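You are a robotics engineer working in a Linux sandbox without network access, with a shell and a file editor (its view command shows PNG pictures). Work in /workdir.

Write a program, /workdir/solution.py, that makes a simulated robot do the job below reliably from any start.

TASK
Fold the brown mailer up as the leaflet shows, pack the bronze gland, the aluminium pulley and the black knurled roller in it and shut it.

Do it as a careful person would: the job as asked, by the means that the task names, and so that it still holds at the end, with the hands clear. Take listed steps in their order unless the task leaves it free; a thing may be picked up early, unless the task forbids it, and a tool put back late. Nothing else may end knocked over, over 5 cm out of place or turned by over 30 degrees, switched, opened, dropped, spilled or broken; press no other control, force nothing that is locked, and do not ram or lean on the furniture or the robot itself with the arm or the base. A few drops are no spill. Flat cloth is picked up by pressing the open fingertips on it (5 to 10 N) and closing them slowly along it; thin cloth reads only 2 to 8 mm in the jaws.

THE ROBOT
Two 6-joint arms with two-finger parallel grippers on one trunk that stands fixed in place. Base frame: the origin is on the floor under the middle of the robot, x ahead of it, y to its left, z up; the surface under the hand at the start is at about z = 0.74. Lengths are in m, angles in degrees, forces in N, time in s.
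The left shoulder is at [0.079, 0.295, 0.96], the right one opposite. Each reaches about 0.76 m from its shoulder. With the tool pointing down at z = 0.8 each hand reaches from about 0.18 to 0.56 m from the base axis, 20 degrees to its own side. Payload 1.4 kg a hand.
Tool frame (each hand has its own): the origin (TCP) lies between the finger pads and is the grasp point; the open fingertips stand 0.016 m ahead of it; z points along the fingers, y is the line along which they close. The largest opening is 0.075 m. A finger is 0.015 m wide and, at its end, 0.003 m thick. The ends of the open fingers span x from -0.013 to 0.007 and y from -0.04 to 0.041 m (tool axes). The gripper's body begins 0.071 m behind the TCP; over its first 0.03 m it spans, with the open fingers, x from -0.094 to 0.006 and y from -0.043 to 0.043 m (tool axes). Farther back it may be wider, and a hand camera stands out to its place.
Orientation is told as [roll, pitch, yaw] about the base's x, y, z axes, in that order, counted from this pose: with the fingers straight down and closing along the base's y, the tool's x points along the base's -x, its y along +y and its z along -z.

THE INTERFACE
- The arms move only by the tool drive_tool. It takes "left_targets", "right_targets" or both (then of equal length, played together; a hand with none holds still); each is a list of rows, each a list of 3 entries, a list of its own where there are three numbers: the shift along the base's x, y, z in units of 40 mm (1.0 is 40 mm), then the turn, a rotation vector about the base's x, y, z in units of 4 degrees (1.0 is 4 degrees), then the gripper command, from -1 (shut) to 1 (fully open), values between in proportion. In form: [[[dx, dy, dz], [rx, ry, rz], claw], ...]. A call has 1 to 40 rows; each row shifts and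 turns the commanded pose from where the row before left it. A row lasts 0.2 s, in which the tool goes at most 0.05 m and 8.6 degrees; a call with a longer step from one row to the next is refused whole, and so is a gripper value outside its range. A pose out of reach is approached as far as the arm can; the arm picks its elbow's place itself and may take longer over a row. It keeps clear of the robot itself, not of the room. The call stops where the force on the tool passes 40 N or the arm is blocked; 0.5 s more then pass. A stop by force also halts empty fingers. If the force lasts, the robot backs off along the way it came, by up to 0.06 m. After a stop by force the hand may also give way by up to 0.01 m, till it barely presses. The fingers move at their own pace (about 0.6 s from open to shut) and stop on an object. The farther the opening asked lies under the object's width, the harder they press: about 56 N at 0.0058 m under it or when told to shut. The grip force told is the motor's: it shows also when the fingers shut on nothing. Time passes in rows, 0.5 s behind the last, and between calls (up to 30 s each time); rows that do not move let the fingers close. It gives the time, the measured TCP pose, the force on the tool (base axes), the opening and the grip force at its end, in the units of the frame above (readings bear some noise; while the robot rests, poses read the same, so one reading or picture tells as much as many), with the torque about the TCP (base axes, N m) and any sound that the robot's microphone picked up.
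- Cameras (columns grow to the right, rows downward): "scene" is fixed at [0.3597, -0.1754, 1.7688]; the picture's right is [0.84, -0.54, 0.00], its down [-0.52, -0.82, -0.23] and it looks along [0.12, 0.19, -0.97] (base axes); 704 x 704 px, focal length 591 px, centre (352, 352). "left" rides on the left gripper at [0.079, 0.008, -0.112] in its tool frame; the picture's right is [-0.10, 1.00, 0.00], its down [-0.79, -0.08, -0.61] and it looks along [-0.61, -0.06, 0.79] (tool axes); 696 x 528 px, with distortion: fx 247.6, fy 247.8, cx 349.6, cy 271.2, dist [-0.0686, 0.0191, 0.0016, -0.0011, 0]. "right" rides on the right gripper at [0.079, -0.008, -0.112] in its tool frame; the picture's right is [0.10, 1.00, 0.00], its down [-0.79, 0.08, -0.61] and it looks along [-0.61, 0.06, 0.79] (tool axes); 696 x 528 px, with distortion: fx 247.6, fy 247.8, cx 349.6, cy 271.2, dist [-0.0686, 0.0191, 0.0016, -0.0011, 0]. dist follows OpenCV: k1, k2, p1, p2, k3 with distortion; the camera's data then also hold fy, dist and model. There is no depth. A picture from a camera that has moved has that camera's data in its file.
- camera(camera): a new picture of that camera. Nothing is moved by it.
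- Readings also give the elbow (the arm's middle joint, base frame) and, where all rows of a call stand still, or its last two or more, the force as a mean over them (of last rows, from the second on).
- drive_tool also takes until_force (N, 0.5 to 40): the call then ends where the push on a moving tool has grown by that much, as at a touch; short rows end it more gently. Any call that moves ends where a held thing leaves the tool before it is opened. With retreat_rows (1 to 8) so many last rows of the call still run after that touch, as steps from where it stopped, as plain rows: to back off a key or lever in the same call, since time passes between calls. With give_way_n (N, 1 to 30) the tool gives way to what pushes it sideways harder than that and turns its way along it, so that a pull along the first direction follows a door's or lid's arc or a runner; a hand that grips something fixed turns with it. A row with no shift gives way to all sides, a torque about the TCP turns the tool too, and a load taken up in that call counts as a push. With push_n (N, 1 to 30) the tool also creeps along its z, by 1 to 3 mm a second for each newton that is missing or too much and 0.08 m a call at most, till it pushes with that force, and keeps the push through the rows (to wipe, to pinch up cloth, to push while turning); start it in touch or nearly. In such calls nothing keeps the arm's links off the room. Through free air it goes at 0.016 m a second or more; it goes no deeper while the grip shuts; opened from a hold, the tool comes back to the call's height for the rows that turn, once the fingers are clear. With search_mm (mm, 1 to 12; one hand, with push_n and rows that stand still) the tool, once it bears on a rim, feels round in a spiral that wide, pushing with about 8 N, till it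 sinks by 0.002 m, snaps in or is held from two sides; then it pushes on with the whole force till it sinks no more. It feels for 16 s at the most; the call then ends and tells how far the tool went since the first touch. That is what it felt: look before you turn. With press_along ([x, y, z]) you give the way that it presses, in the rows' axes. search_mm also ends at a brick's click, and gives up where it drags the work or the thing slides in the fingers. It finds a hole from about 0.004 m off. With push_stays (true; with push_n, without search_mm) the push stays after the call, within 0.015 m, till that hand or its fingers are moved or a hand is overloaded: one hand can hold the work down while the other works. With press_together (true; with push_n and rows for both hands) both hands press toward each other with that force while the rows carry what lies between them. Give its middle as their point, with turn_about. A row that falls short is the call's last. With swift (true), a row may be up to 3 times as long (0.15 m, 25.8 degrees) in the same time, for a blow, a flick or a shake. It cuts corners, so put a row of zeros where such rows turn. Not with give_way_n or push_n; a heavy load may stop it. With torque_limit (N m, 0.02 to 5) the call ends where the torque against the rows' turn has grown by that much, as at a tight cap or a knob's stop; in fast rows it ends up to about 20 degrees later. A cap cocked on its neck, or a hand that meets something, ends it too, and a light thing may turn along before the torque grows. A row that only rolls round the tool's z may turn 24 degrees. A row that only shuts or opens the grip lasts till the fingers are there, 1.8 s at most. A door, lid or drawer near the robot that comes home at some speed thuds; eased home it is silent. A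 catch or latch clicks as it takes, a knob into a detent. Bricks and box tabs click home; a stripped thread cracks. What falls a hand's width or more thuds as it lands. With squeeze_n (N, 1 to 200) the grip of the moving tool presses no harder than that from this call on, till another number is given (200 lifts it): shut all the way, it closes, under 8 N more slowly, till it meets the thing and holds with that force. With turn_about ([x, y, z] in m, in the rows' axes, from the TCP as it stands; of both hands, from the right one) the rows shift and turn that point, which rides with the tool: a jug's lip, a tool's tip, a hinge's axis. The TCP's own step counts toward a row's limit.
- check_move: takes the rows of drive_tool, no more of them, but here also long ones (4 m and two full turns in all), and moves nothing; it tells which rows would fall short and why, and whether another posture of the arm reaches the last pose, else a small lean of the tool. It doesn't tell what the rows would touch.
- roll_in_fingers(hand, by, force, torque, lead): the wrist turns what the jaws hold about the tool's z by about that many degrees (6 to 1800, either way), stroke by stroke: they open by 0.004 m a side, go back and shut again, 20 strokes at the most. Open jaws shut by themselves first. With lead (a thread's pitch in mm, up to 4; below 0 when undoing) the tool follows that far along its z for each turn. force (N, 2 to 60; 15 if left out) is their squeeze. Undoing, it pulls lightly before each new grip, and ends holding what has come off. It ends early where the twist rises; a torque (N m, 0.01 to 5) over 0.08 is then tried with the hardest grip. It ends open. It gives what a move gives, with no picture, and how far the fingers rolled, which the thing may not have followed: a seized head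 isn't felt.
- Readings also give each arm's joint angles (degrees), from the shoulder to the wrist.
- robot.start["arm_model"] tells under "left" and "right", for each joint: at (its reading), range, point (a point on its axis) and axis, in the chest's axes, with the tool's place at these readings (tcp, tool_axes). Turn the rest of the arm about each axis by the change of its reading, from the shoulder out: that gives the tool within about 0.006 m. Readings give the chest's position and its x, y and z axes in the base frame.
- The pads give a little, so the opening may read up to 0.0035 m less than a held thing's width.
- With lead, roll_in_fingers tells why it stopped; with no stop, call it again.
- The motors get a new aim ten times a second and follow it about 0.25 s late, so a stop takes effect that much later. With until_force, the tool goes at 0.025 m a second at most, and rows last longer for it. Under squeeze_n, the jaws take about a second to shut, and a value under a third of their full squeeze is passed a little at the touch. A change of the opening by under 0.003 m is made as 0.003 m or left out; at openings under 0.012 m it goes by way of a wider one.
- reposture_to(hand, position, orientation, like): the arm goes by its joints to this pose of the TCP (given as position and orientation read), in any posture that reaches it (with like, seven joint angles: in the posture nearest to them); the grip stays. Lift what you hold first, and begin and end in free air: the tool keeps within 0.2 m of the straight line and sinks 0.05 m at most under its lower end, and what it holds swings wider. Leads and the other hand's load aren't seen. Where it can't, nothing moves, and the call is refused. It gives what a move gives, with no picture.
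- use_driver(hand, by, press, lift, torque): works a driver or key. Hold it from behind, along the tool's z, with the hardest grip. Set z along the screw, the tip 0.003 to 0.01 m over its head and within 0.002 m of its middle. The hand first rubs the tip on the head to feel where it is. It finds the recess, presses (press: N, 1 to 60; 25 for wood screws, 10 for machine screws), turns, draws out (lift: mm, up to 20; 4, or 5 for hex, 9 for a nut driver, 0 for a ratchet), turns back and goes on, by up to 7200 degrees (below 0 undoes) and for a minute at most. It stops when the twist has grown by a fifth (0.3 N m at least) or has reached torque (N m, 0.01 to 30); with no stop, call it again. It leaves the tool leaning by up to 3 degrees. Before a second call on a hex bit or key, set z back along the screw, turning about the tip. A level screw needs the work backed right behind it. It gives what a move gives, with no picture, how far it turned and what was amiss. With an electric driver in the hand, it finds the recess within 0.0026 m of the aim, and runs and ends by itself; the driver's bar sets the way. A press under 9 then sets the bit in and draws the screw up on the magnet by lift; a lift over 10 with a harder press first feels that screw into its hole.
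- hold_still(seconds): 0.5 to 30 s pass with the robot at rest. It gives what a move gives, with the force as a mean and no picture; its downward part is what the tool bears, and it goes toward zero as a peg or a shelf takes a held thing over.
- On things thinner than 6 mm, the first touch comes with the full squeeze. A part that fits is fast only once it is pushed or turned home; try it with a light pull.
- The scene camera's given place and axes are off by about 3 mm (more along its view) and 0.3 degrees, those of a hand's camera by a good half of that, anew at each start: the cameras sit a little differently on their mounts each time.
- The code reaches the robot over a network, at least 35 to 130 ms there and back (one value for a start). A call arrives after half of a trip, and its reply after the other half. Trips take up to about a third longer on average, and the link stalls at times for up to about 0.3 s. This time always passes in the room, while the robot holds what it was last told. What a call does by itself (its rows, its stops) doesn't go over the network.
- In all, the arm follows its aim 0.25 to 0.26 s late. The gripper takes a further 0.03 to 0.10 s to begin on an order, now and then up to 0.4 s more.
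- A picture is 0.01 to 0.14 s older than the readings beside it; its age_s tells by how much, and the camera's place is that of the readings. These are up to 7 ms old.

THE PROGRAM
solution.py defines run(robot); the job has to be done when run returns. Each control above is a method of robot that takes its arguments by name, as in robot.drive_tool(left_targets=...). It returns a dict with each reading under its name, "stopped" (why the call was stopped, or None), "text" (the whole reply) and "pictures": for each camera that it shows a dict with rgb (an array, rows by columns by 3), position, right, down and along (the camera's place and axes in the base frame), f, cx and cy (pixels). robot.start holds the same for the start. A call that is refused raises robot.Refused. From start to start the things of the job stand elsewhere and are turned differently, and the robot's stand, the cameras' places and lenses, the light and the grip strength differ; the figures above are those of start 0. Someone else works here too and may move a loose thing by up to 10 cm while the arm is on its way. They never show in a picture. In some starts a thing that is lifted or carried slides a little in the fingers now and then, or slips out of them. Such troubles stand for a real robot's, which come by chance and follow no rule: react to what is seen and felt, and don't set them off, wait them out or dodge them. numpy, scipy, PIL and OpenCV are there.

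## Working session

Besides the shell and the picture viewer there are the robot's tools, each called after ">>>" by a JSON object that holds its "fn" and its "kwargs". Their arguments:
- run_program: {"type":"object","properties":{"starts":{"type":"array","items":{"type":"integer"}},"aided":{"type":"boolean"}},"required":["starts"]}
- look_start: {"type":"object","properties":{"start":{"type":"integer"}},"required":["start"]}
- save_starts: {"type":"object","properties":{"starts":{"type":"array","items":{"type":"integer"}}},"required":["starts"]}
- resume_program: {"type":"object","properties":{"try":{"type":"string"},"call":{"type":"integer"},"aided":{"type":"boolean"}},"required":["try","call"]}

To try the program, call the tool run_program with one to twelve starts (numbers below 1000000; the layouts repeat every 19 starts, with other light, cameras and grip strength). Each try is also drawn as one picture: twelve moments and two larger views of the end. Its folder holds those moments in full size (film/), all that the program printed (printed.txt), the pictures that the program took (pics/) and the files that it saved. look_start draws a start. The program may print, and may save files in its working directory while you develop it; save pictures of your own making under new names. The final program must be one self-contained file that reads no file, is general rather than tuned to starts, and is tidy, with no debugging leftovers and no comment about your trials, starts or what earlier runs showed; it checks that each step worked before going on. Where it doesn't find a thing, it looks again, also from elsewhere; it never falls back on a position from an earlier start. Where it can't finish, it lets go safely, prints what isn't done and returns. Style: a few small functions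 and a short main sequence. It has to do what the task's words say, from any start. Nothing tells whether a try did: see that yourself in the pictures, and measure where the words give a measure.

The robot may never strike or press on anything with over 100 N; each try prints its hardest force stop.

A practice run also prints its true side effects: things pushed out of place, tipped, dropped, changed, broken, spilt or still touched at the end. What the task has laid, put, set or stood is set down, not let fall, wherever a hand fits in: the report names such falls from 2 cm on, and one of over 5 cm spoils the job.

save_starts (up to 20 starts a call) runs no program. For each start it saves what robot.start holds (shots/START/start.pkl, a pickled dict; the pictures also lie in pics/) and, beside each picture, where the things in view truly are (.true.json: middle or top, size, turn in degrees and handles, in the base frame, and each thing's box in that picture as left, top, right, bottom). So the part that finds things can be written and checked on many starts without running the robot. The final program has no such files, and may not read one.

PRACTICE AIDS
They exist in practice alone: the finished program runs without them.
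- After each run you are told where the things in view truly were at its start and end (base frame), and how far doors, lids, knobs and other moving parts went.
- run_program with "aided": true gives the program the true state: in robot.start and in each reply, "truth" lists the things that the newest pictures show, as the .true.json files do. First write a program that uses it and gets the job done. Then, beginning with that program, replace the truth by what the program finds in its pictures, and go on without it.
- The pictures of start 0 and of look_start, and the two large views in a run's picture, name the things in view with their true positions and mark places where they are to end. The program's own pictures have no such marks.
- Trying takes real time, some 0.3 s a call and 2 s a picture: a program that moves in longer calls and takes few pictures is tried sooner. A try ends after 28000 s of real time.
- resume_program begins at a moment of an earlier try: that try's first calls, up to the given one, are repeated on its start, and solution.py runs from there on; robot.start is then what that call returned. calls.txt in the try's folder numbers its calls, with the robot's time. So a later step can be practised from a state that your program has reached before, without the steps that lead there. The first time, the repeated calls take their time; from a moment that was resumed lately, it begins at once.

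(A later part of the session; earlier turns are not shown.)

View /workdir/runs/078_start19/pics/048_left.png

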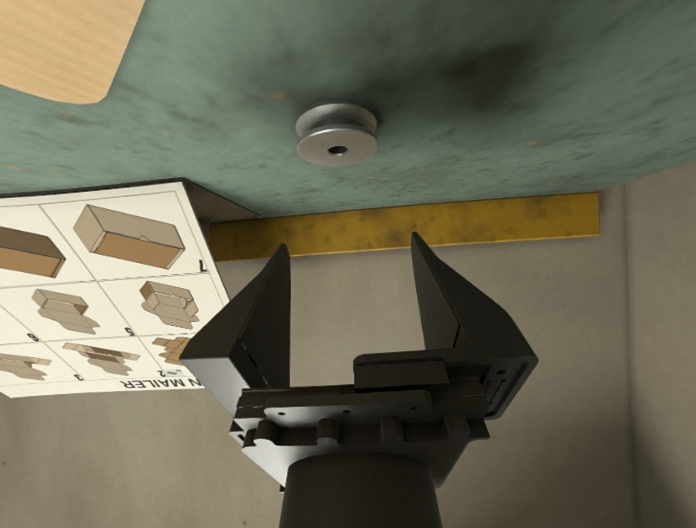

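```bash
cd /workdir; cat src/a_geometry.py src/b_vision.py src/b2_room.py
```

```text
"""Fold the brown mailer, pack the three parts in it and shut it.

Lengths are in mm, angles in degrees and forces in N. The mailer's frame has its origin on the table
under the middle of the floor, X along its length, Y toward the lid and Z up. A side is LEFT or RIGHT,
of the robot and of the mailer alike.
"""
import re
from collections import namedtuple

import cv2
import numpy as np
from numpy import interp
from scipy import ndimage
from scipy.optimize import least_squares
from scipy.spatial import ConvexHull
from scipy.spatial.transform import Rotation

LEFT, RIGHT = -1, 1
SIDES = {LEFT: "left", RIGHT: "right"}
TABLE_Z = 740.0
CARD = 3.0
TIP = 16.0
TOOL_DOWN = np.diag([-1.0, 1.0, -1.0])


class Failed(Exception):
    """A step did not work and could not be put right."""


def require(condition, trouble):
    if not condition:
        raise Failed(trouble)


# ---------------------------------------------------------------- geometry

def vec(*numbers):
    return np.array(numbers, float)


def up(height):
    return vec(0, 0, height)


def unit(vectors):
    return vectors / (np.linalg.norm(vectors, axis=-1, keepdims=True) + 1e-9)


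def length(vector):
    return float(np.linalg.norm(vector))


def wrap(angle):
    return (angle + 180) % 360 - 180


def turn(axis, degrees=1.0):
    axis = np.eye(3)["xyz".index(axis)] if isinstance(axis, str) else np.asarray(axis, float)
    return cv2.Rodrigues(np.radians(axis * degrees))[0]


def turn_between(start, end):
    return Rotation.from_matrix(end[:3, :3] @ start[:3, :3].T).as_rotvec(degrees=True)


def pose(position=(0, 0, 0), axes=np.eye(3)):
    matrix = np.eye(4)
    matrix[:3, :3], matrix[:3, 3] = axes, position
    return matrix


def on_table(x, y, yaw=0.0):
    return pose((x, y, TABLE_Z), turn("z", yaw))


def place(matrix, points):
    return np.asarray(points, float) @ matrix[:3, :3].T + matrix[:3, 3]


def about(point, axes):
    return pose(np.asarray(point, float) - axes @ np.asarray(point, float), axes)


def nudged(matrix, change):
    """A pose shifted by change[:3] and turned in place by the rotation vector change[3:]."""
    return pose(matrix[:3, 3] + change[:3], turn(change[3:]) @ matrix[:3, :3])


def difference(start, end):
    return np.r_[end[:3, 3] - start[:3, 3], turn_between(start, end)]


def solid(corners, margin=0.0):
    """The convex hull of some points as twelve planes."""
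    planes = np.unique(ConvexHull(corners).equations.round(3) + 0.0, axis=0) - [0, 0, 0, margin]
    return np.resize(planes, (12, 4))


def meets(eye, points, solids, reach):
    """For each solid and point: does the ray from the eye, up to `reach` times as far as the point, meet it?"""
    height = (solids @ np.append(eye, 1))[..., None]
    slope = solids[..., :3] @ (points - eye).T + 1e-9
    crossing = -height / slope
    enter = np.where(slope < 0, crossing, 0).max(1)
    leave = np.where(slope > 0, crossing, np.inf).min(1)
    return np.maximum(enter, 0) < np.minimum(leave, reach)


# ---------------------------------------------------------------- the mailer's shape

Panel = namedtuple("Panel", "parent hinge axis outline")


def die_cut():
    """The panels by name, with their creases and outlines as they lie flat."""
    def mirrored(*half):
        return list(half) + [(-x, y) for x, y in half[::-1]]

    panels = {
        "floor": Panel(None, (0, 0), (0, 0), mirrored((98.3, -54), (98.3, 54))),
        "front": Panel("floor", (0, -54), (-1, 0), mirrored((95, -120), (95, -54))),
        "back": Panel("floor", (0, 54), (1, 0), mirrored((95, 54), (95, 120))),
        "lid": Panel("back", (0, 120), (1, 0), mirrored((87, 120), (87, 224.5))),
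        "flap": Panel("lid", (0, 224.5), (1, 0), mirrored((82.5, 224.5), (82.5, 264), (78, 277), (65, 284))),
    }
    ear = [(95, 57), (141, 57), (145, 61), (145, 102), (121, 116), (95, 118)]
    paired = {
        "outer": ("floor", [(98.3, -55), (164.3, -55), (164.3, 55), (98.3, 55)]),
        "top": ("outer", [(164.3, -51), (171, -51), (171, 51), (164.3, 51)]),
        "inner": ("top", [(171, -51), (235.5, -48.3), (235.5, 48.3), (171, 51)]),
        "back ear": ("back", ear),
        "front ear": ("front", [(x, -y) for x, y in ear[::-1]]),
        "wing": ("lid", [(87, 122), (99, 124), (110, 129), (122, 138), (133, 151), (144, 167), (144, 198), (87, 218)]),
    }
    for side, word in SIDES.items():
        for name, (parent, outline) in paired.items():
            parent = f"{word} {parent}" if parent in paired else parent
            corners = [(side * x, y) for x, y in outline][::side]
            panels[f"{word} {name}"] = Panel(parent, (side * outline[0][0], 0), (0, -side), corners)
    return panels


def lineage(name):
    return [name] + lineage(PANELS[name].parent) if name else []


def panel_edges(spacing=4.0):
    """Points along the panels' outlines: panel number, place, outward direction, and whether on a crease."""
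    rows = []
    for number, panel in enumerate(PANELS.values()):
        ring = np.array(panel.outline, float)
        for start, end in zip(ring, np.roll(ring, -1, 0)):
            outward = unit(end - start)[::-1] * [1, -1]
            count = max(1, int(np.linalg.norm(end - start) / spacing))
            for x, y in np.linspace(start, end, 2 * count + 1)[1::2]:
                beyond = (x + 0.5 * outward[0], y + 0.5 * outward[1])
                crease = any(cv2.pointPolygonTest(np.float32(p.outline), beyond, False) > 0 for p in PANELS.values())
                thumb_notch, tab = abs(x) < 14 and y < -119, abs(x) > 235 and 16 < abs(y) < 41
                if not thumb_notch and not tab:
                    rows.append((number, x, y, 0, *outward, 0, crease))
    rows = np.array(rows)
    return rows[:, 0].astype(int), rows[:, 1:4], rows[:, 4:7], rows[:, 7] > 0


PANELS = die_cut()
CREASES = list(PANELS)[1:]
CARRIES = np.array([[crease in lineage(name) for crease in CREASES] for name in PANELS])
PANEL_SOLIDS = np.array([solid([(x, y, z * CARD / 2) for x, y in p.outline for z in (-1, 1)]) for p in PANELS.values()])
EDGE_PANEL, EDGE_POINT, EDGE_OUTWARD, EDGE_IS_CREASE = panel_edges()


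def panel_poses(mailer):
    """The pose of each panel's flat coordinates. A mailer is a dict of x, y, yaw and its creases' angles."""
    poses = {None: frame_of(mailer) @ pose(up(CARD / 2))}
    for name, panel in PANELS.items():
        poses[name] = poses[panel.parent] @ about((*panel.hinge, 0), turn((*panel.axis, 0), mailer.get(name, 0)))
    return np.array([poses[name] for name in PANELS])


def on_panel(name, point, *angles):
    """A point of a panel, given as it lies flat, with the creases from there to the floor at some angles."""
    for crease, angle in zip(lineage(name), angles):
        point = place(about((*PANELS[crease].hinge, 0), turn((*PANELS[crease].axis, 0), angle)), point)
    return point + up(CARD / 2)


def outline(mailer):
    poses = panel_poses(mailer)[EDGE_PANEL]
    return (poses[:, :3, :3] @ EDGE_POINT[..., None])[..., 0] + poses[:, :3, 3]


def frame_of(mailer):
    return on_table(mailer["x"], mailer["y"], mailer["yaw"])


def flat_mailer(x=0.0, y=0.0, yaw=0.0):
    return {"x": x, "y": y, "yaw": yaw, **dict.fromkeys(CREASES, 0.0)}


# ---------------------------------------------------------------- pictures

def blur(image, width):
    return cv2.GaussianBlur(image, (0, 0), width)


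def sample(image, pixels):
    """The image's values at an array of pixels; zero outside of it."""
    flat = pixels.reshape(-1, pixels.shape[-2], 2).astype(np.float32)
    return cv2.remap(image, flat, None, cv2.INTER_LINEAR).reshape(pixels.shape[:-1] + image.shape[2:])


def table_colour(picture):
    """The colour of the green table top in a picture that shows much of it."""
    pixels = blur(np.float32(picture["rgb"]), 2)[::4, ::4].reshape(-1, 3)
    pixels = pixels[pixels[:, 1] > 45]
    hue = pixels / pixels[:, 1:2]
    table = hue.sum(1) + hue[:, 0] < np.percentile(hue.sum(1) + hue[:, 0], 15)
    for _ in range(4):
        table = np.linalg.norm(hue - np.median(hue[table], 0), axis=1) < 0.05
    return np.median(hue[table], 0) * np.median(pixels[table, 1])


def camera_pose(picture):
    axes = Rotation.from_matrix(np.array([picture[key] for key in ("right", "down", "along")]).T).as_matrix()
    return pose(1000 * np.array(picture["position"]), axes)


class View:
    """A picture in units of the table's colour, its camera's pose and how unsure that is, and what may hide things."""

    def __init__(self, picture, table, camera, slack, hiding):
        self.given, self.pose, self.slack, self.hiding = camera, camera, np.repeat(slack, 3), np.array(hiding)
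        self.reported = camera_pose(picture)
        self.focal = vec(picture["f"], picture.get("fy", picture["f"]))
        self.centre = vec(picture["cx"], picture["cy"]) - 0.5
        self.lens = picture.get("dist", np.zeros(5))
        self.colour = np.float32(picture["rgb"] / table)
        red, green, blue = np.moveaxis(self.colour, 2, 0)
        self.shades = blur(np.dstack([(red + green) / 2, red - (green + 2 * blue) / 3]), 0.7)
        soft = blur(self.shades, 1.5)
        self.brown = np.clip((soft[..., 1] / (soft[..., 0] + 0.05) - 0.1) / 0.18, 0, 1)

    def project(self, points):
        local = place(np.linalg.inv(self.pose), points)
        x, y = (np.clip(local[..., i] / np.maximum(local[..., 2], 1), -2, 2) for i in (0, 1))
        k1, k2, p1, p2, _ = self.lens
        r = x * x + y * y
        gain = 1 + k1 * r + k2 * r * r
        bent = x * gain + 2 * p1 * x * y + p2 * (r + 2 * x * x), y * gain + p1 * (r + 2 * y * y) + 2 * p2 * x * y
        return np.stack(bent, -1) * self.focal + self.centre

    def shows(self, points):
        inside = (np.abs(self.project(points) - self.centre) < self.centre - 12).all(-1)
        return inside & ~meets(self.pose[:3, 3], points, self.hiding, 1).any(0)


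# ---------------------------------------------------------------- matching the mailer's shape to pictures

EDGE_BLOOM = 0.4
Edges = namedtuple("Edges", "panel point pull pixel normal width outer")


def visible_edges(view, mailer, chosen=True):
    """The panel edges that the view should show.

    For each: its panel, point, pixels moved per mm, pixel, outward normal in the picture, the width of the
    cut face behind it, and whether it is part of the mailer's silhouette.
    """
    poses, eye = panel_poses(mailer), view.pose[:3, 3]
    chosen = np.flatnonzero(np.ones(len(EDGE_PANEL), bool) & chosen)
    panel = EDGE_PANEL[chosen]
    axes, origin = poses[panel, :3, :3], poses[panel, :3, 3]
    middle, outward = (axes @ EDGE_POINT[chosen, :, None])[..., 0] + origin, (axes @ EDGE_OUTWARD[chosen, :, None])[..., 0]
    face = axes[..., 2] * np.sign(((eye - middle) * axes[..., 2]).sum(1, keepdims=True))
    point = middle + face * CARD / 2
    across = unit(np.cross(np.cross(face, outward), point - eye))
    across *= np.sign((across * outward).sum(1, keepdims=True))
    pixel = view.project(point)
    normal = unit(view.project(point + np.cross(face, outward)) - pixel)[:, ::-1] * [1, -1]
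    scale = ((view.project(point + across) - pixel) * normal).sum(1)
    normal, scale = normal * np.sign(scale)[:, None], np.abs(scale)
    width = np.maximum(-CARD * (face * across).sum(1), 0)
    solids = PANEL_SOLIDS @ np.linalg.inv(poses)
    others = np.arange(len(PANELS))[:, None] != panel
    hidden = (meets(eye, point, solids, 1 - 2.5 / np.linalg.norm(point - eye, axis=1)) & others).any(0)
    outer = ~(meets(eye, point + across * (width[:, None] + 3.5), solids, 9) & others).any(0)
    keep = view.shows(point) & ~hidden & (outer | ~EDGE_IS_CREASE[chosen]) & (scale > 0.1)
    return Edges(*(array[keep] for array in (panel, point, across * scale[:, None], pixel, normal, width * scale, outer)))


def edge_evidence(view, edges, offsets, span=1.0):
    """How much the picture looks like each edge, at some offsets along its normal."""
    def step(at):
        pixels = [edges.pixel[:, None] + (at + side * span)[..., None] * edges.normal[:, None] for side in (-1, 1)]
        inside, outside = (sample(view.shades, p) for p in pixels)
        light, brown = np.moveaxis((inside - outside) / (inside[..., :1] + outside[..., :1] + 0.3), 2, 0)
        return np.where(edges.outer[:, None], np.maximum(3 * brown + 0.3 * np.abs(light), 0), np.abs(light))

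    at = offsets + np.zeros((len(edges.pixel), 1))
    return step(at) + 0.5 * step(at + edges.width[:, None])


def agreement(views, mailer, chosen=True, leeway=2.0):
    """Edges found less edges missed, and the share found."""
    found = [np.zeros(0)]
    for view in views:
        edges = visible_edges(view, mailer, chosen)
        if len(edges.pixel):
            strength = edge_evidence(view, edges, np.arange(-leeway, leeway + 0.1), 1.5).max(1)
            on_card = sample(view.brown, edges.pixel - 2.5 * edges.normal)
            beside_card = sample(view.brown, edges.pixel + (edges.width[:, None] + 4) * edges.normal)
            found.append(np.clip(strength / 0.12, 0, 1) * (0.3 + 0.7 * on_card) * (1 - 0.5 * beside_card * edges.outer))
    found = np.concatenate(found)
    return (found - 0.4).sum(), found.sum() / (len(found) + 1)


def search_place(view, mailer, reach, yaws, grid=5.0):
    """The mailer moved to where its silhouette best fits the brown in the view."""
    brown, best = blur(view.brown, 2), (-np.inf, mailer)
    shifts = np.array([(x, y, 0) for x in np.arange(-reach, reach + 1, grid) for y in np.arange(-reach, reach + 1, grid)])
    for yaw in yaws:
        turned = {**mailer, "yaw": mailer["yaw"] + yaw}
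        edges = visible_edges(view, turned, np.arange(len(EDGE_PANEL)) % 3 == 0)
        point, across = edges.point[edges.outer], unit(edges.pull[edges.outer])
        if len(point):
            inside, outside = (sample(brown, view.project(point + side * 7 * across + shifts[:, None])) for side in (-1, 1))
            score = (inside - outside).sum(1)
            x, y, _ = shifts[score.argmax()]
            best = max(best, (score.max(), {**turned, "x": turned["x"] + x, "y": turned["y"] + y}), key=lambda b: b[0])
    return best[1]


def search_crease(views, mailer, name, spread):
    """The mailer with one crease at the angle that best fits the views."""
    chosen = CARRIES[EDGE_PANEL, CREASES.index(name)]
    step = 2.0 if name in ("back", "lid") else 3.0
    angles = np.arange(max(mailer[name] - 2.5 * spread, -90), min(mailer[name] + 2.5 * spread, 176), step)
    scores = [agreement(views, {**mailer, name: a}, chosen, 3)[0] - ((a - mailer[name]) / spread) ** 2 for a in angles]
    return {**mailer, name: angles[np.argmax(scores)]}


def edge_motion(view, mailer, edges):
    """How far each edge moves in the picture with each of the mailer's numbers, and with the camera."""
    poses = panel_poses(mailer)[1:]
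    hinges = np.array([place(p, (*PANELS[name].hinge, 0)) for p, name in zip(poses, CREASES)])
    axes = np.array([p[:3, :2] @ PANELS[name].axis for p, name in zip(poses, CREASES)])
    moment = np.radians(np.cross(edges.point[:, None] - hinges, edges.pull[:, None]))
    yaw = np.radians(np.cross(edges.point - (mailer["x"], mailer["y"], 0), edges.pull))[:, 2]
    camera = np.c_[edges.pull, np.radians(np.cross(edges.point - view.pose[:3, 3], edges.pull))]
    return np.c_[edges.pull[:, :2], yaw, (moment * axes).sum(2) * CARRIES[edges.panel]], -camera


def refine(views, mailer, spreads, reaches, expected=None, chosen=True):
    """Fit the mailer and the views' poses to the nearest edges. Returns the mailer and the fit's information."""
    names = list(mailer)
    prior = np.r_[[(expected or mailer)[name] for name in names], np.zeros(6 * len(views))]
    state = np.concatenate([list(mailer.values())] + [difference(view.given, view.pose) for view in views])
    belief = np.diag(np.concatenate([[spreads.get(name, 0.01) for name in names]] + [v.slack for v in views]) ** -2.0)
    for reach in reaches:
        slopes, misses = [np.zeros((0, len(state)))], [np.zeros(0)]
        for number, view in enumerate(views):
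            edges = visible_edges(view, mailer, chosen)
            if len(edges.pixel):
                offsets = np.linspace(-reach, reach, 25)
                evidence = edge_evidence(view, edges, offsets, max(1, reach / 6))
                peak = (evidence * np.exp(-0.5 * (offsets / reach) ** 2)).argmax(1)
                before, top, after = (evidence[np.arange(len(peak)), np.clip(peak + i, 0, 24)] for i in (-1, 0, 1))
                miss = offsets[peak] + reach / 24 * np.clip((before - after) / np.minimum(before - 2 * top + after, -1e-9), -1, 1)
                miss -= EDGE_BLOOM * edges.outer
                slope = np.zeros((len(peak), len(state)))
                own = len(names) + 6 * number
                slope[:, :len(names)], slope[:, own:own + 6] = edge_motion(view, mailer, edges)
                good = (top > 0.06) & (peak > 0) & (peak < 24)
                slopes.append(slope[good])
                misses.append(miss[good])
        slope, miss, change, scale = np.vstack(slopes), np.concatenate(misses), 0 * state, max(reach / 4, 0.7)
        for _ in range(6):
            weight = 1 / (scale ** 2 + (miss - slope @ change) ** 2) / 4
            information = slope.T @ (weight[:, None] * slope)
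            change = np.linalg.solve(information + belief, slope.T @ (weight * miss) + belief @ (prior - state))
        state += change
        mailer = dict(zip(names, state))
        for view, correction in zip(views, state[len(names):].reshape(-1, 6)):
            view.pose = nudged(view.given, correction)
    return mailer, information


def fit_mailer(views, mailer, spreads):
    """The mailer as the views show it, starting from what is expected and how unsure each number is."""
    expected, unsure = mailer, [name for name in CREASES if spreads[name] > 4]
    sure = ~CARRIES[:, [CREASES.index(name) for name in unsure]].any(1)[EDGE_PANEL]
    if spreads["x"] > 5:
        mailer = search_place(views[0], mailer, 2.5 * spreads["x"], spreads["yaw"] * np.linspace(-2, 2, 9), 4)
    mailer, _ = refine(views, mailer, spreads, (12, 6), expected, sure)
    for name in unsure:
        mailer = search_crease(views, mailer, name, spreads[name])
    return refine(views, mailer, spreads, (8, 5, 3, 2.5), expected)[0]


# ---------------------------------------------------------------- the parts and the free room

Part = namedtuple("Part", "name radius rim_height is_brown")
PARTS = [Part("bronze gland", 27, 7, True), Part("aluminium pulley", 25, 17, False), Part("black knurled roller", 21, 17, False)]
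COLUMN_RADIUS = 125.0
COMPASS = np.array([turn("z", angle)[:, 0] for angle in range(0, 360, 12)])


def grid(xs, ys, height=0.0):
    return np.stack([*np.meshgrid(xs, ys, indexing="ij"), np.full((len(xs), len(ys)), TABLE_Z + height)], -1)


def grid_around(centre, reach, spacing, height=0.0):
    steps = np.arange(-reach, reach + 0.01, spacing)
    return grid(centre[0] + steps, centre[1] + steps, height).reshape(-1, 3)


def part_scores(view, part, feet, span):
    """How much the picture looks like a part standing at each of some places."""
    far_side = (feet - view.pose[:3, 3]) @ COMPASS.T > 0
    rim = feet[:, None] + part.radius * COMPASS + far_side[..., None] * up(part.rim_height)
    logs = np.log(blur(view.colour, 0.7) + 0.1)
    pixels = [view.project(rim + offset * COMPASS) for offset in (-span, span, 2.5 * span)]
    inside, outside, beyond = (sample(logs, p) for p in pixels)
    step, clutter = (np.linalg.norm(d + 2 * (d - d.mean(-1, keepdims=True)), axis=-1) for d in (inside - outside, outside - beyond))
    contrast = np.maximum(step - 0.5 * clutter, 0)
    brown = sample(view.brown, view.project(feet[:, None] + 0.8 * part.radius * COMPASS + up(part.rim_height))).mean(1)
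    weakest = np.sort(contrast / (contrast + 0.15), axis=1)[:, :18]
    return weakest.mean(1) * (1 - 0.5 * np.abs(brown - part.is_brown))


def find_part(view, part, feet):
    """The place among some where the view shows a part best, and how well."""
    feet = feet[view.shows(feet + up(10))]
    if not len(feet):
        return None, 0.0
    rough = part_scores(view, part, feet, 4.0)
    near = np.vstack([grid_around(foot, 3, 1, foot[2] - TABLE_Z) for foot in feet[np.argsort(rough)[-12:]]])
    scores = part_scores(view, part, near, 2.0)
    return near[scores.argmax()], scores.max()


def find_parts(views, feet, least=0.56):
    """Where the views show parts, among some places. Each place goes to the part that fits it best."""
    sightings = [(part, *find_part(view, part, feet)) for view in views for part in PARTS]
    found = {}
    for part, foot, score in sorted(sightings, key=lambda sighting: -sighting[2]):
        if score > least and part not in found and all(length(foot - other) > 30 for other in found.values()):
            found[part] = foot
    return found


class Room:
    """Where the table begins, and how far it is free of other things at each y."""

    def __init__(self, view, mailer, feet):
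        xs, self.ys = np.arange(100, 900, 4.0), np.arange(-440, 441, 4.0)
        cells = grid(xs, self.ys)
        points = cells.reshape(-1, 3)
        red, green, blue = np.moveaxis(sample(blur(view.colour, 1.5), view.project(cells)), 2, 0)
        table = (2 * green > 0.965 * (red + blue)) & (red < 1.15 * blue)
        known = meets(view.pose[:3, 3], points, PANEL_SOLIDS @ np.linalg.inv(panel_poses(mailer)), 2).any(0)
        for foot in feet:
            known |= np.linalg.norm(points - foot, axis=1) < 40
        shown = view.shows(points).reshape(table.shape)
        other = ndimage.binary_opening(shown & ~table & ~known.reshape(table.shape), np.ones((6, 6)))
        other[xs < 480], other[-1] = False, True
        self.limits = ndimage.minimum_filter1d(xs[other.argmax(0)], 9)
        table = ndimage.binary_opening(table & shown, np.ones((5, 9)))
        self.near_edge = xs[table.any(1).argmax()]

    def fitted(self, mailer):
        """The mailer moved along x till it is clear of the things at the back and of the robot's column."""
        x, y, z = outline(mailer).T
        behind = (interp(y, self.ys, self.limits) + 0.2 * (z - TABLE_Z) - x).min() - 18
        ahead = (np.sqrt(np.maximum(COLUMN_RADIUS ** 2 - y ** 2, 0)) - x)[np.abs(y) < COLUMN_RADIUS].max(initial=-np.inf)
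        return {**mailer, "x": mailer["x"] + max(min(behind, 0), ahead)}
```

```bash
cd /workdir; cat src/c_arms.py src/d_rig.py src/h_main.py src/z_dev.py; cat build.sh
```

```text
# ---------------------------------------------------------------- the arms

JOINTS = [0, 1, 3, 4, 5, 6]
JOINT_STIFFNESS = vec(80, 80, 80, 10, 10, 10)
ERROR_SPREAD = np.repeat([2.0, 10.0, 1.5, 0.2], [6, 3, 3, 3])
FULL_OPENING = 75.0
NOTHING = np.zeros(3)


class Aim(namedtuple("Aim", "point axes at force twist opening", defaults=(NOTHING, NOTHING, NOTHING, None))):
    """The point `at` of the tool, counted from between the fingertips, goes to `point` and pushes there."""

    def by(self, *shift):
        return self._replace(point=self.point + vec(*shift))

    def back(self, distance):
        return self.by(*(-distance * self.axes[:, 2]))

    def pushing(self, *force):
        return self._replace(force=vec(*force))

    def opened(self, opening):
        return self._replace(opening=opening)

    def carried(self, motion):
        return self._replace(point=place(motion, self.point), axes=motion[:3, :3] @ self.axes)


def lean(side, out=0.0, back=0.0, yaw=0.0, swing=0.0):
    """Tool axes in the mailer's frame.

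    The jaws close along X at yaw 0 and along Y at yaw 90. The hand then leans out to its side and back
    toward the robot, and swings its fingers round toward the lid.
    """
    return turn("z", -side * swing) @ turn("x", back) @ turn("y", side * out) @ turn("z", 90 + side * yaw) @ TOOL_DOWN


def block(xs, ys, zs):
    return [(x, y, z) for x in xs for y in ys for z in zs]


def link(start, end, radius):
    along = unit(end - start)
    across = unit(np.cross(along, (0.3, 0.5, 0.8)))
    corners = block((-radius, radius), (-radius, radius), (-radius, np.linalg.norm(end - start) + radius))
    return solid(place(pose(start, np.c_[across, np.cross(along, across), along]), corners))


class Arm:
    """One arm: its readings, what it was last told, and how its readings differ from the truth."""

    def __init__(self, name, start):
        model = start["arm_model"][name]
        self.name = name
        self.pivots, self.axes, self.zero = (np.array(model[key])[JOINTS] for key in ("point", "axis", "at"))
        self.tool = pose(1000 * np.array(model["tcp"]), np.array(model["tool_axes"]).T) @ pose(up(TIP))
        self.chest = pose(1000 * np.array(start["chest position"]))
        self.errors, self.sightings, self.sag, self.loaded = np.zeros(15), [], np.zeros(6), False
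        self.read(start)
        self.told, self.told_opening = self.reading, min(self.opening, FULL_OPENING)

    def read(self, reply):
        axes = Rotation.from_euler("xyz", reply[f"{self.name}_orientation"], degrees=True).as_matrix() @ TOOL_DOWN
        self.reading = pose(1000 * np.array(reply[f"{self.name}_position"]), axes) @ pose(up(TIP))
        self.angles = np.array(reply[f"{self.name}_joint angles"])[JOINTS]
        self.opening = 1000 * reply[f"{self.name}_opening"]

    def chain(self, angles):
        """Points on the joints' axes, the axes, and the pose of the fingertips."""
        frame, pivots, axes = self.chest, [], []
        for pivot, axis, angle in zip(1000 * self.pivots, self.axes, angles - self.zero):
            pivots.append(place(frame, pivot))
            axes.append(frame[:3, :3] @ axis)
            frame = frame @ about(pivot, turn(axis, angle))
        return np.array(pivots), np.array(axes), frame @ self.tool

    def jacobian(self, angles):
        pivots, axes, tip = self.chain(angles)
        return np.r_[np.cross(np.radians(axes), tip[:3, 3] - pivots).T, axes.T], tip

    def solve(self, target, angles):
        for _ in range(20):
            slope, tip = self.jacobian(angles)
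            miss = difference(tip, target)
            if np.abs(miss).max() < 0.2:
                break
            change = np.linalg.solve(slope.T @ slope + 1e-3 * np.eye(6), slope.T @ miss)
            angles = angles + change * min(1, 25 / np.abs(change).max())
        return angles

    def flexed(self, angles, change):
        return self.chain(angles + change)[2] @ np.linalg.inv(self.chain(angles)[2])

    def correction(self, angles, errors):
        """From read to true poses. The errors are six joint offsets, the base's shift and the camera's mount."""
        return pose(errors[6:9]) @ self.flexed(angles, errors[:6])

    def tip(self):
        return self.correction(self.angles, self.errors) @ self.reading

    def camera(self, given, angles, errors):
        return self.correction(angles, errors) @ given @ nudged(np.eye(4), errors[9:])

    def calibrate(self, given, seen, information):
        """Fit the errors to all sightings so far: camera poses as they were given and as they were seen."""
        spread = np.linalg.inv(information + 1e-4 * np.eye(6)) + np.diag(np.repeat([0.4, 0.12], 3) ** 2)
        self.sightings.append((given, self.angles, seen, np.linalg.cholesky(np.linalg.inv(spread)).T))

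        def misses(errors):
            each = [weight @ difference(self.camera(g, angles, errors), s) for g, angles, s, weight in self.sightings]
            return np.concatenate([miss / (1 + miss @ miss / 60) ** 0.25 for miss in each] + [errors / ERROR_SPREAD])

        self.errors = least_squares(misses, self.errors, x_scale=ERROR_SPREAD, ftol=1e-4).x

    def order(self, aim, frame, angles):
        """The pose to ask for so that the soft arm holds an aim, and its joint angles there."""
        target = frame @ pose(aim.point, aim.axes) @ pose(-vec(*aim.at))
        angles = self.solve(target, angles)
        force, twist = frame[:3, :3] @ aim.force, frame[:3, :3] @ aim.twist
        slope = self.jacobian(angles)[0]
        moment = np.cross(target[:3, :3] @ vec(*aim.at), force) / 1000 + twist
        give = np.degrees((np.degrees(slope[:3].T @ force) / 1000 + slope[3:].T @ moment) / JOINT_STIFFNESS)
        read_angles = angles - self.errors[:6]
        wanted = np.linalg.inv(self.correction(read_angles, self.errors)) @ target
        return nudged(self.flexed(read_angles, give) @ wanted, self.sag), angles

    def solids(self, from_outside):
        """Rough shapes of the hand and, for other cameras than its own, of the arm."""
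        gap = self.opening / 2
        parts = [block((-6, 6), (s * gap, s * (gap + 2)), [0]) + block((-90, 6), (s * gap, s * (gap + 30)), (-71, -87))
                 for s in SIDES]
        parts += [block((-95, 8), (-58, 58), (-84, -118)), block((-74, -14), (-30, 30), (-118, -216))]
        if from_outside:
            parts.append(block((-20, 100), (-14, 14), (-120, -150)))
        solids = [solid(place(self.tip(), part), 7 if from_outside else 3) for part in parts]
        if from_outside:
            pivots, axes, _ = self.chain(self.angles)
            solids += [link(pivots[i], pivots[i + 1], 42) for i in (1, 2, 3)] + [link(pivots[4], pivots[4] + 15 * axes[4], 40)]
        return solids


# ---------------------------------------------------------------- the robot as a whole

TABLE = on_table(0, 0)
TIP_TO_TCP = pose(up(-TIP))
UNLIMITED = 200


def in_rows(start, keys, pace):
    """Keyframes cut into steps that one row can take. Each is a dict of side -> (pose, opening)."""
    rows = []
    for key in keys:
        steps = {side: difference(start[side] @ TIP_TO_TCP, goal @ TIP_TO_TCP) for side, (goal, _) in key.items()}
        count = 1 + int(max(max(length(step[:3]) / pace, length(step[3:]) / 8) for step in steps.values()))
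        for share in np.arange(1, count + 1) / count:
            rows.append({side: (nudged(start[side] @ TIP_TO_TCP, share * steps[side]) @ pose(up(TIP)), key[side][1]) for side in key})
        start = {side: goal for side, (goal, _) in key.items()}
    return rows


class Rig:
    """The robot, with what is known of its arms and cameras, of the mailer, the parts and the room.

    Aims are in the mailer's frame unless another is given.
    """

    def __init__(self, robot):
        self.robot = robot
        self.arms = {side: Arm(name, robot.start) for side, name in SIDES.items()}
        self.tables = {camera: table_colour(picture) for camera, picture in robot.start["pictures"].items()}
        self.scene = camera_pose(robot.start["pictures"]["scene"])
        self.mailer, self.room, self.feet = flat_mailer(), None, {}
        self.kept_share, self.locked, self.clicks = None, set(), 0

    def call(self, control, **arguments):
        try:
            reply = getattr(self.robot, control)(**arguments)
        except self.robot.Refused as refusal:
            raise Failed(f"the robot refused a move: {refusal}")
        for arm in self.arms.values():
            arm.read(reply)
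        self.clicks += reply["text"].count("click")
        return reply

    def drive(self, rows, **options):
        """Drive along rows of poses. A stop takes both arms' commands back to their readings; a harmless one is undone."""
        while rows:
            before = {side: (arm.told, arm.told_opening, arm.reading) for side, arm in self.arms.items()}
            targets = {side: [] for side in rows[0]}
            for row in rows[:40]:
                for side, (goal, opening) in row.items():
                    arm = self.arms[side]
                    step = difference(arm.told @ TIP_TO_TCP, goal @ TIP_TO_TCP).round(4)
                    targets[side].append([list(step[:3] / 40), list(step[3:] / 4), float(2 * opening / FULL_OPENING - 1)])
                    arm.told, arm.told_opening = goal, opening
            reply = self.call("drive_tool", **{f"{SIDES[side]}_targets": targets[side] for side in targets}, **options)
            done = 40
            if reply["stopped"]:
                for side, arm in self.arms.items():
                    arm.told = arm.reading if length(difference(before[side][0], arm.told)) > 0.1 else before[side][2]
                require("held thing left" in reply["stopped"], reply["stopped"])
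                done = int(re.search(r"row (\d+)", reply["stopped"])[1])
                goals = {**{side: state[:2] for side, state in before.items()}, **rows[done - 1]}
                self.drive(in_rows({side: arm.told for side, arm in self.arms.items()}, [goals], 15))
            rows = rows[done:]
        return reply

    def together(self, paths, pace=10, frame=None, **options):
        """Move hands through lists of aims, in step. The pace is in mm a row."""
        keys = [{} for _ in range(max(map(len, paths.values())))]
        for side, aims in paths.items():
            arm = self.arms[side]
            angles, opening = arm.angles, arm.told_opening
            for number, key in enumerate(keys):
                aim = aims[min(number, len(aims) - 1)]
                goal, angles = arm.order(aim, frame_of(self.mailer) if frame is None else frame, angles)
                opening = opening if aim.opening is None else aim.opening
                key[side], arm.loaded = (goal, opening), length(aim.force) > 3
        return self.drive(in_rows({side: self.arms[side].told for side in paths}, keys, pace), **options)

    def move(self, side, *aims, **options):
        self.together({side: aims}, **options)

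    def fly_together(self, paths, pace=30, frame=None, trust=0.4):
        """Move to places in free air, and learn how far the arms come to rest from their commands."""
        reply = self.together(paths, pace, frame)
        for arm in (self.arms[side] for side in paths):
            surprise = difference(arm.reading, arm.told) - arm.sag
            if "short by" in reply["text"] and length(surprise) > 8:
                arm.told = nudged(arm.reading, arm.sag)
            else:
                arm.sag += surprise * (0.8 if length(surprise) > 8 else trust)

    def fly(self, side, *aims, **options):
        self.fly_together({side: aims}, **options)

    def settle(self, side, aim, frame=None):
        """Come to rest exactly at a place in free air."""
        for _ in range(4):
            self.fly(side, aim, pace=15, frame=frame, trust=0.8)
            miss = self.here(side, aim.at, frame).point - aim.point
            if length(miss[:2]) < 1.2:
                return
        require(length(miss) < 6, f"the {SIDES[side]} hand does not get to its place")

    def here(self, side, at=NOTHING, frame=None):
        """The aim that a hand holds now."""
        tip = np.linalg.inv(frame_of(self.mailer) if frame is None else frame) @ self.arms[side].tip()
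        return Aim(place(tip, at), tip[:3, :3], at)

    def jaws(self, side, opening, squeeze=UNLIMITED):
        """Open or shut a hand where it stands. Returns the opening that it gets to."""
        self.drive([{side: (self.arms[side].told, opening)}] * 3, squeeze_n=squeeze)
        return self.arms[side].opening

    def wait(self, seconds):
        self.call("hold_still", seconds=seconds)

    def view(self, side=None):
        """A new picture from a hand's camera or, with no side, from the scene camera."""
        camera = SIDES.get(side, "scene")
        picture = self.robot.camera(camera=camera)["pictures"][camera]
        hiding = [shape for other, arm in self.arms.items() for shape in arm.solids(other != side)]
        if side is None:
            return View(picture, self.tables[camera], self.scene, (1, 0.05), hiding)
        arm = self.arms[side]
        corrected = arm.camera(camera_pose(picture), arm.angles, arm.errors)
        return View(picture, self.tables[camera], corrected, (5, 1.5) if arm.loaded else (1, 0.3), hiding)

    def look(self, expected=None, doubt=12.0, drift=3.0, sides=SIDES):
        """Bring the mailer up to date. Creases that have moved are given with their likely angles. Returns it."""
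        views, expected = [self.view()] + [self.view(side) for side in sides], expected or {}
        guess = {**self.mailer, **expected}
        spreads = {name: 0.01 if name in self.locked else doubt if name in expected else 2.0 for name in CREASES}
        for reach in (drift, 16.0, 55.0):
            for view in views:
                view.pose = view.given
            found = fit_mailer(views, guess, {**spreads, "x": reach, "y": reach, "yaw": 1 + reach / 4})
            if agreement(views, found)[1] > 0.62:
                self.mailer = found
                return found
        raise Failed("the mailer does not look as it should")


# ---------------------------------------------------------------- the job

def let_go(rig):
    """Take all pressure off, open the hands and bring them clear."""
    for side, arm in rig.arms.items():
        here = rig.here(side)
        rig.move(side, here, pace=25)
        rig.jaws(side, min(arm.opening + 45, FULL_OPENING) if arm.opening > 2 else 0)
        rig.fly(side, here.back(35).by(0, 0, 45), here.back(70).by(0, 0, max(45, 120 - here.point[2])), pace=18)
    stand_by(rig)


def attempt(rig, step, *arguments, tries=3):
    """Do a step; after a failure let go, look anew and try again. Returns what went wrong in the end, if anything."""
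    trouble = None
    for _ in range(tries):
        try:
            if trouble and rig.room:
                rig.look({name: rig.mailer[name] for name in CREASES}, 20, drift=16)
            step(rig, *arguments)
            return None
        except Failed as failure:
            trouble = failure
        try:
            let_go(rig)
        except Failed:
            pass
    return trouble


STEPS = [
    ("find the mailer", find_blank),
    ("measure the arms", calibrate),
    *[(f"put the {part.name} aside", park, part) for part in PARTS],
    ("turn the mailer", slide_sideways),
    ("fold the front wall", fold_front),
    ("turn the mailer back", carry),
    ("raise the back wall", raise_back),
    ("make room for the back wall", carry),
    ("fold the back wall", fold_back),
    *[(f"fold the {SIDES[side]} ears", fold_ears, side) for side in (LEFT, RIGHT)],
    *[(f"roll in the {SIDES[side]} wall", close_side, side) for side in (RIGHT, LEFT)],
    *[(f"pack the {part.name}", pack, part) for part in PARTS],
    ("fold the flap and the wings", fold_lid_parts),
    ("shut the lid", shut),
]


def run(robot):
    rig = Rig(robot)
    for number, (_, step, *arguments) in enumerate(STEPS):
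        trouble = attempt(rig, step, *arguments)
        if trouble:
            print(f"Stopped because {trouble}. Not done:", "; ".join(name for name, *_ in STEPS[number:]))
            return
    print("The mailer is folded, packed and shut.")


# ---- dev hook
import pickle as _pk, time as _time, base64 as _b64, zlib as _zl, traceback as _tb
np.set_printoptions(precision=1, suppress=True, linewidth=220)
_LONG = {'front wall': 'front', 'back wall': 'back', 'lid': 'lid', 'tuck flap': 'flap'}
_SH = {'front': 'F', 'back': 'B', 'lid': 'Lid', 'flap': 'Fl'}
_S = dict(T={}, t=0, n=0, states={}, looks=[], seen=set())
STATE, FROM, UNTIL, TRIES = None, 0, 99, 3
def log(*a):
    with open('log.txt', 'a') as f: print(f"[{_S['n']} t{_S['t']:.0f}]", *a, file=f)
def _short(n): return _SH.get(n) or ''.join(w[0] for w in n.split())
def _truth():
    T = _S['T']
    if 'brown mailer' not in T: return None
    m = T['brown mailer']; o = dict(x=1000*m['centre'][0], y=1000*m['centre'][1], yaw=m['yaw'])
    for n, x in T.items():
        if 'now' in x and n in _S['seen']: w = n[13:]; o[_LONG.get(w, w.replace('outer wall', 'outer').replace('inner wall', 'inner').replace('wall top', 'top').replace('lid wing', 'wing'))] = x['now']
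    return o
def _where(k=2): return '<'.join(f.name for f in _tb.extract_stack()[::-1][k:k+2])
_call, _look, _jaws, _tog, _require, _fp, _cal, _agree = Rig.call, Rig.look, Rig.jaws, Rig.together, require, find_parts, Arm.calibrate, agreement
class _Spy:
    def __init__(s, robot): s._r = robot
    def __getattr__(s, k): return getattr(s._r, k)
    def camera(s, camera):
        r = s._r.camera(camera=camera); _S['n'] += 1; t = r.get('truth') or []
        for x in (t['things'] if isinstance(t, dict) else t): _S['T'][x['name']] = x; _S['seen'].add(x['name'])
        return r
def call(self, control, **a):
    r = _call(self, control, **a); _S['t'] = r['time']; _S['n'] += 1; _S['seen'] = set()
    ex = [l for l in r['text'].split('\n') if any(k in l for k in ('short by', 'heard', 'stopped in'))]
    if ex: log('  !!', *[e.split('as far as the arm can')[-1][:200] for e in ex])
    _S['r'] = r
    return r
def agreement(*a, **k):
    _S['share'] = _agree(*a, **k); return _S['share']
def look(self, *a, **k):
    try: return _look(self, *a, **k)
    finally:
        m, tr = self.mailer, _truth(); p = lambda m: vec(m['x'], m['y'], wrap(m['yaw']))
        s = ' '.join(f"{_short(n)}={m[n]:.0f}" + (f"({tr[n]:.0f})" if tr and n in tr and abs(tr[n]-m[n]) > 1.5 else '') for n in CREASES if (abs(m[n]) > 3 and n not in self.locked) or tr and abs(tr.get(n, m[n])-m[n]) > 3)
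        log('LOOK', _where(), p(m), (p(m)-p(tr)) if tr else '', f"tilt{_S['T']['brown mailer']['tilt']}" if tr and _S['T']['brown mailer']['tilt'] else '', f"sh{_S['share'][1]:.2f}", s)
        _S['looks'].append(dict(n=_S['n'], t=_S['t'], mailer=dict(m), truth=tr, args=(a, k), arms=_pk.dumps({s: {k: v for k, v in x.__dict__.items() if k != 'sightings'} for s, x in self.arms.items()})))
def jaws(self, side, opening, *a):
    o = _jaws(self, side, opening, *a); log('  jaws', SIDES[side][0], opening, '->', round(o, 1), _S['r'][SIDES[side]+'_grip_force']); return o
def together(self, paths, pace=10, frame=None, **k):
    r = _tog(self, paths, pace, frame, **k)
    log('  mv', _where(), *[f"{SIDES[s][0]} {p[-1].point} e{self.here(s, p[-1].at, frame).point-p[-1].point}" + (f" F{p[-1].force}" if length(p[-1].force) else '') for s, p in paths.items()]); return r
def require(c, trouble):
    if not c: log('FAILED', trouble)
    _require(c, trouble)
def find_parts(*a):
    f = _fp(*a); log('PARTS', _where(), *[f"{p.name[:5]} {v[:2]}" + (f" e{v[:2]-1000*vec(*_S['T'][p.name]['centre'][:2])}" if p.name in _S['T'] else '') for p, v in f.items()]); return f
def _calibrate(self, given, seen, info):
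    before = difference(self.camera(given, self.angles, self.errors), seen); _cal(self, given, seen, info)
    log('CAL', self.name, len(self.sightings), before, difference(self.camera(given, self.angles, self.errors), seen), np.round(_S['share'], 2))
Rig.call, Rig.look, Rig.jaws, Rig.together, Arm.calibrate = call, look, jaws, together, _calibrate
def run(robot):
    robot = _Spy(robot)
    if STATE:
        rig = Rig.__new__(Rig); d, _S['n'] = _pk.loads(_zl.decompress(_b64.b64decode(STATE))); rig.__dict__.update(d); rig.robot = robot
        rig.arms = {}
        for s, x in d['arms'].items(): rig.arms[s] = Arm.__new__(Arm); rig.arms[s].__dict__.update(x)
        rig.feet = {p: d['feet'][p.name] for p in PARTS if p.name in d['feet']}
        if d['room']: rig.room = Room.__new__(Room); rig.room.__dict__.update(d['room'])
    else: rig = Rig(robot)
    for i, (name, step, *args) in list(enumerate(STEPS))[FROM:UNTIL+1]:
        d = {**rig.__dict__, 'robot': None, 'arms': {s: a.__dict__ for s, a in rig.arms.items()}, 'room': rig.room and rig.room.__dict__, 'feet': {p.name: f for p, f in rig.feet.items()}}
        _S['states'][i] = (_S['n'], _S['t'], _pk.dumps((d, _S['n']))); log('=====', i, name, 'k', rig.kept_share)
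        def noted(rig, *args):
            try: step(rig, *args)
            except Failed as f: print(f"t{_S['t']:.0f} {i} {name}: {str(f)[:90]}"); log('EXC', f); raise
        try: trouble = attempt(rig, noted, *args, tries=TRIES)
        finally: _pk.dump(dict(states=_S['states'], looks=_S['looks']), open('states.pkl', 'wb'))
        if i == 1: log('ERRORS', *[a.errors for a in rig.arms.values()], 'edge', rig.room.near_edge, 'limit', rig.room.limits[[50, 80, 110, 140, 170]])
        if trouble: print('GAVE UP'); break
    else: print('ALL DONE')
    log('END'); print('k', rig.kept_share and round(rig.kept_share, 2), 't', round(_S['t']))
#!/bin/bash
# build.sh            -> clean solution.py ; build.sh dev [extra files] -> with dev hook
cd /workdir; F="src/a_geometry.py src/b_vision.py src/b2_room.py src/c_arms.py src/d_rig.py src/e_prepare.py src/f_fold.py src/g_shut.py src/h_main.py"
if [ "$1" = dev ]; then shift; cat $F src/z_dev.py "$@" > solution.py; else cat $F > solution.py; fi; python3 -m py_compile solution.py
```

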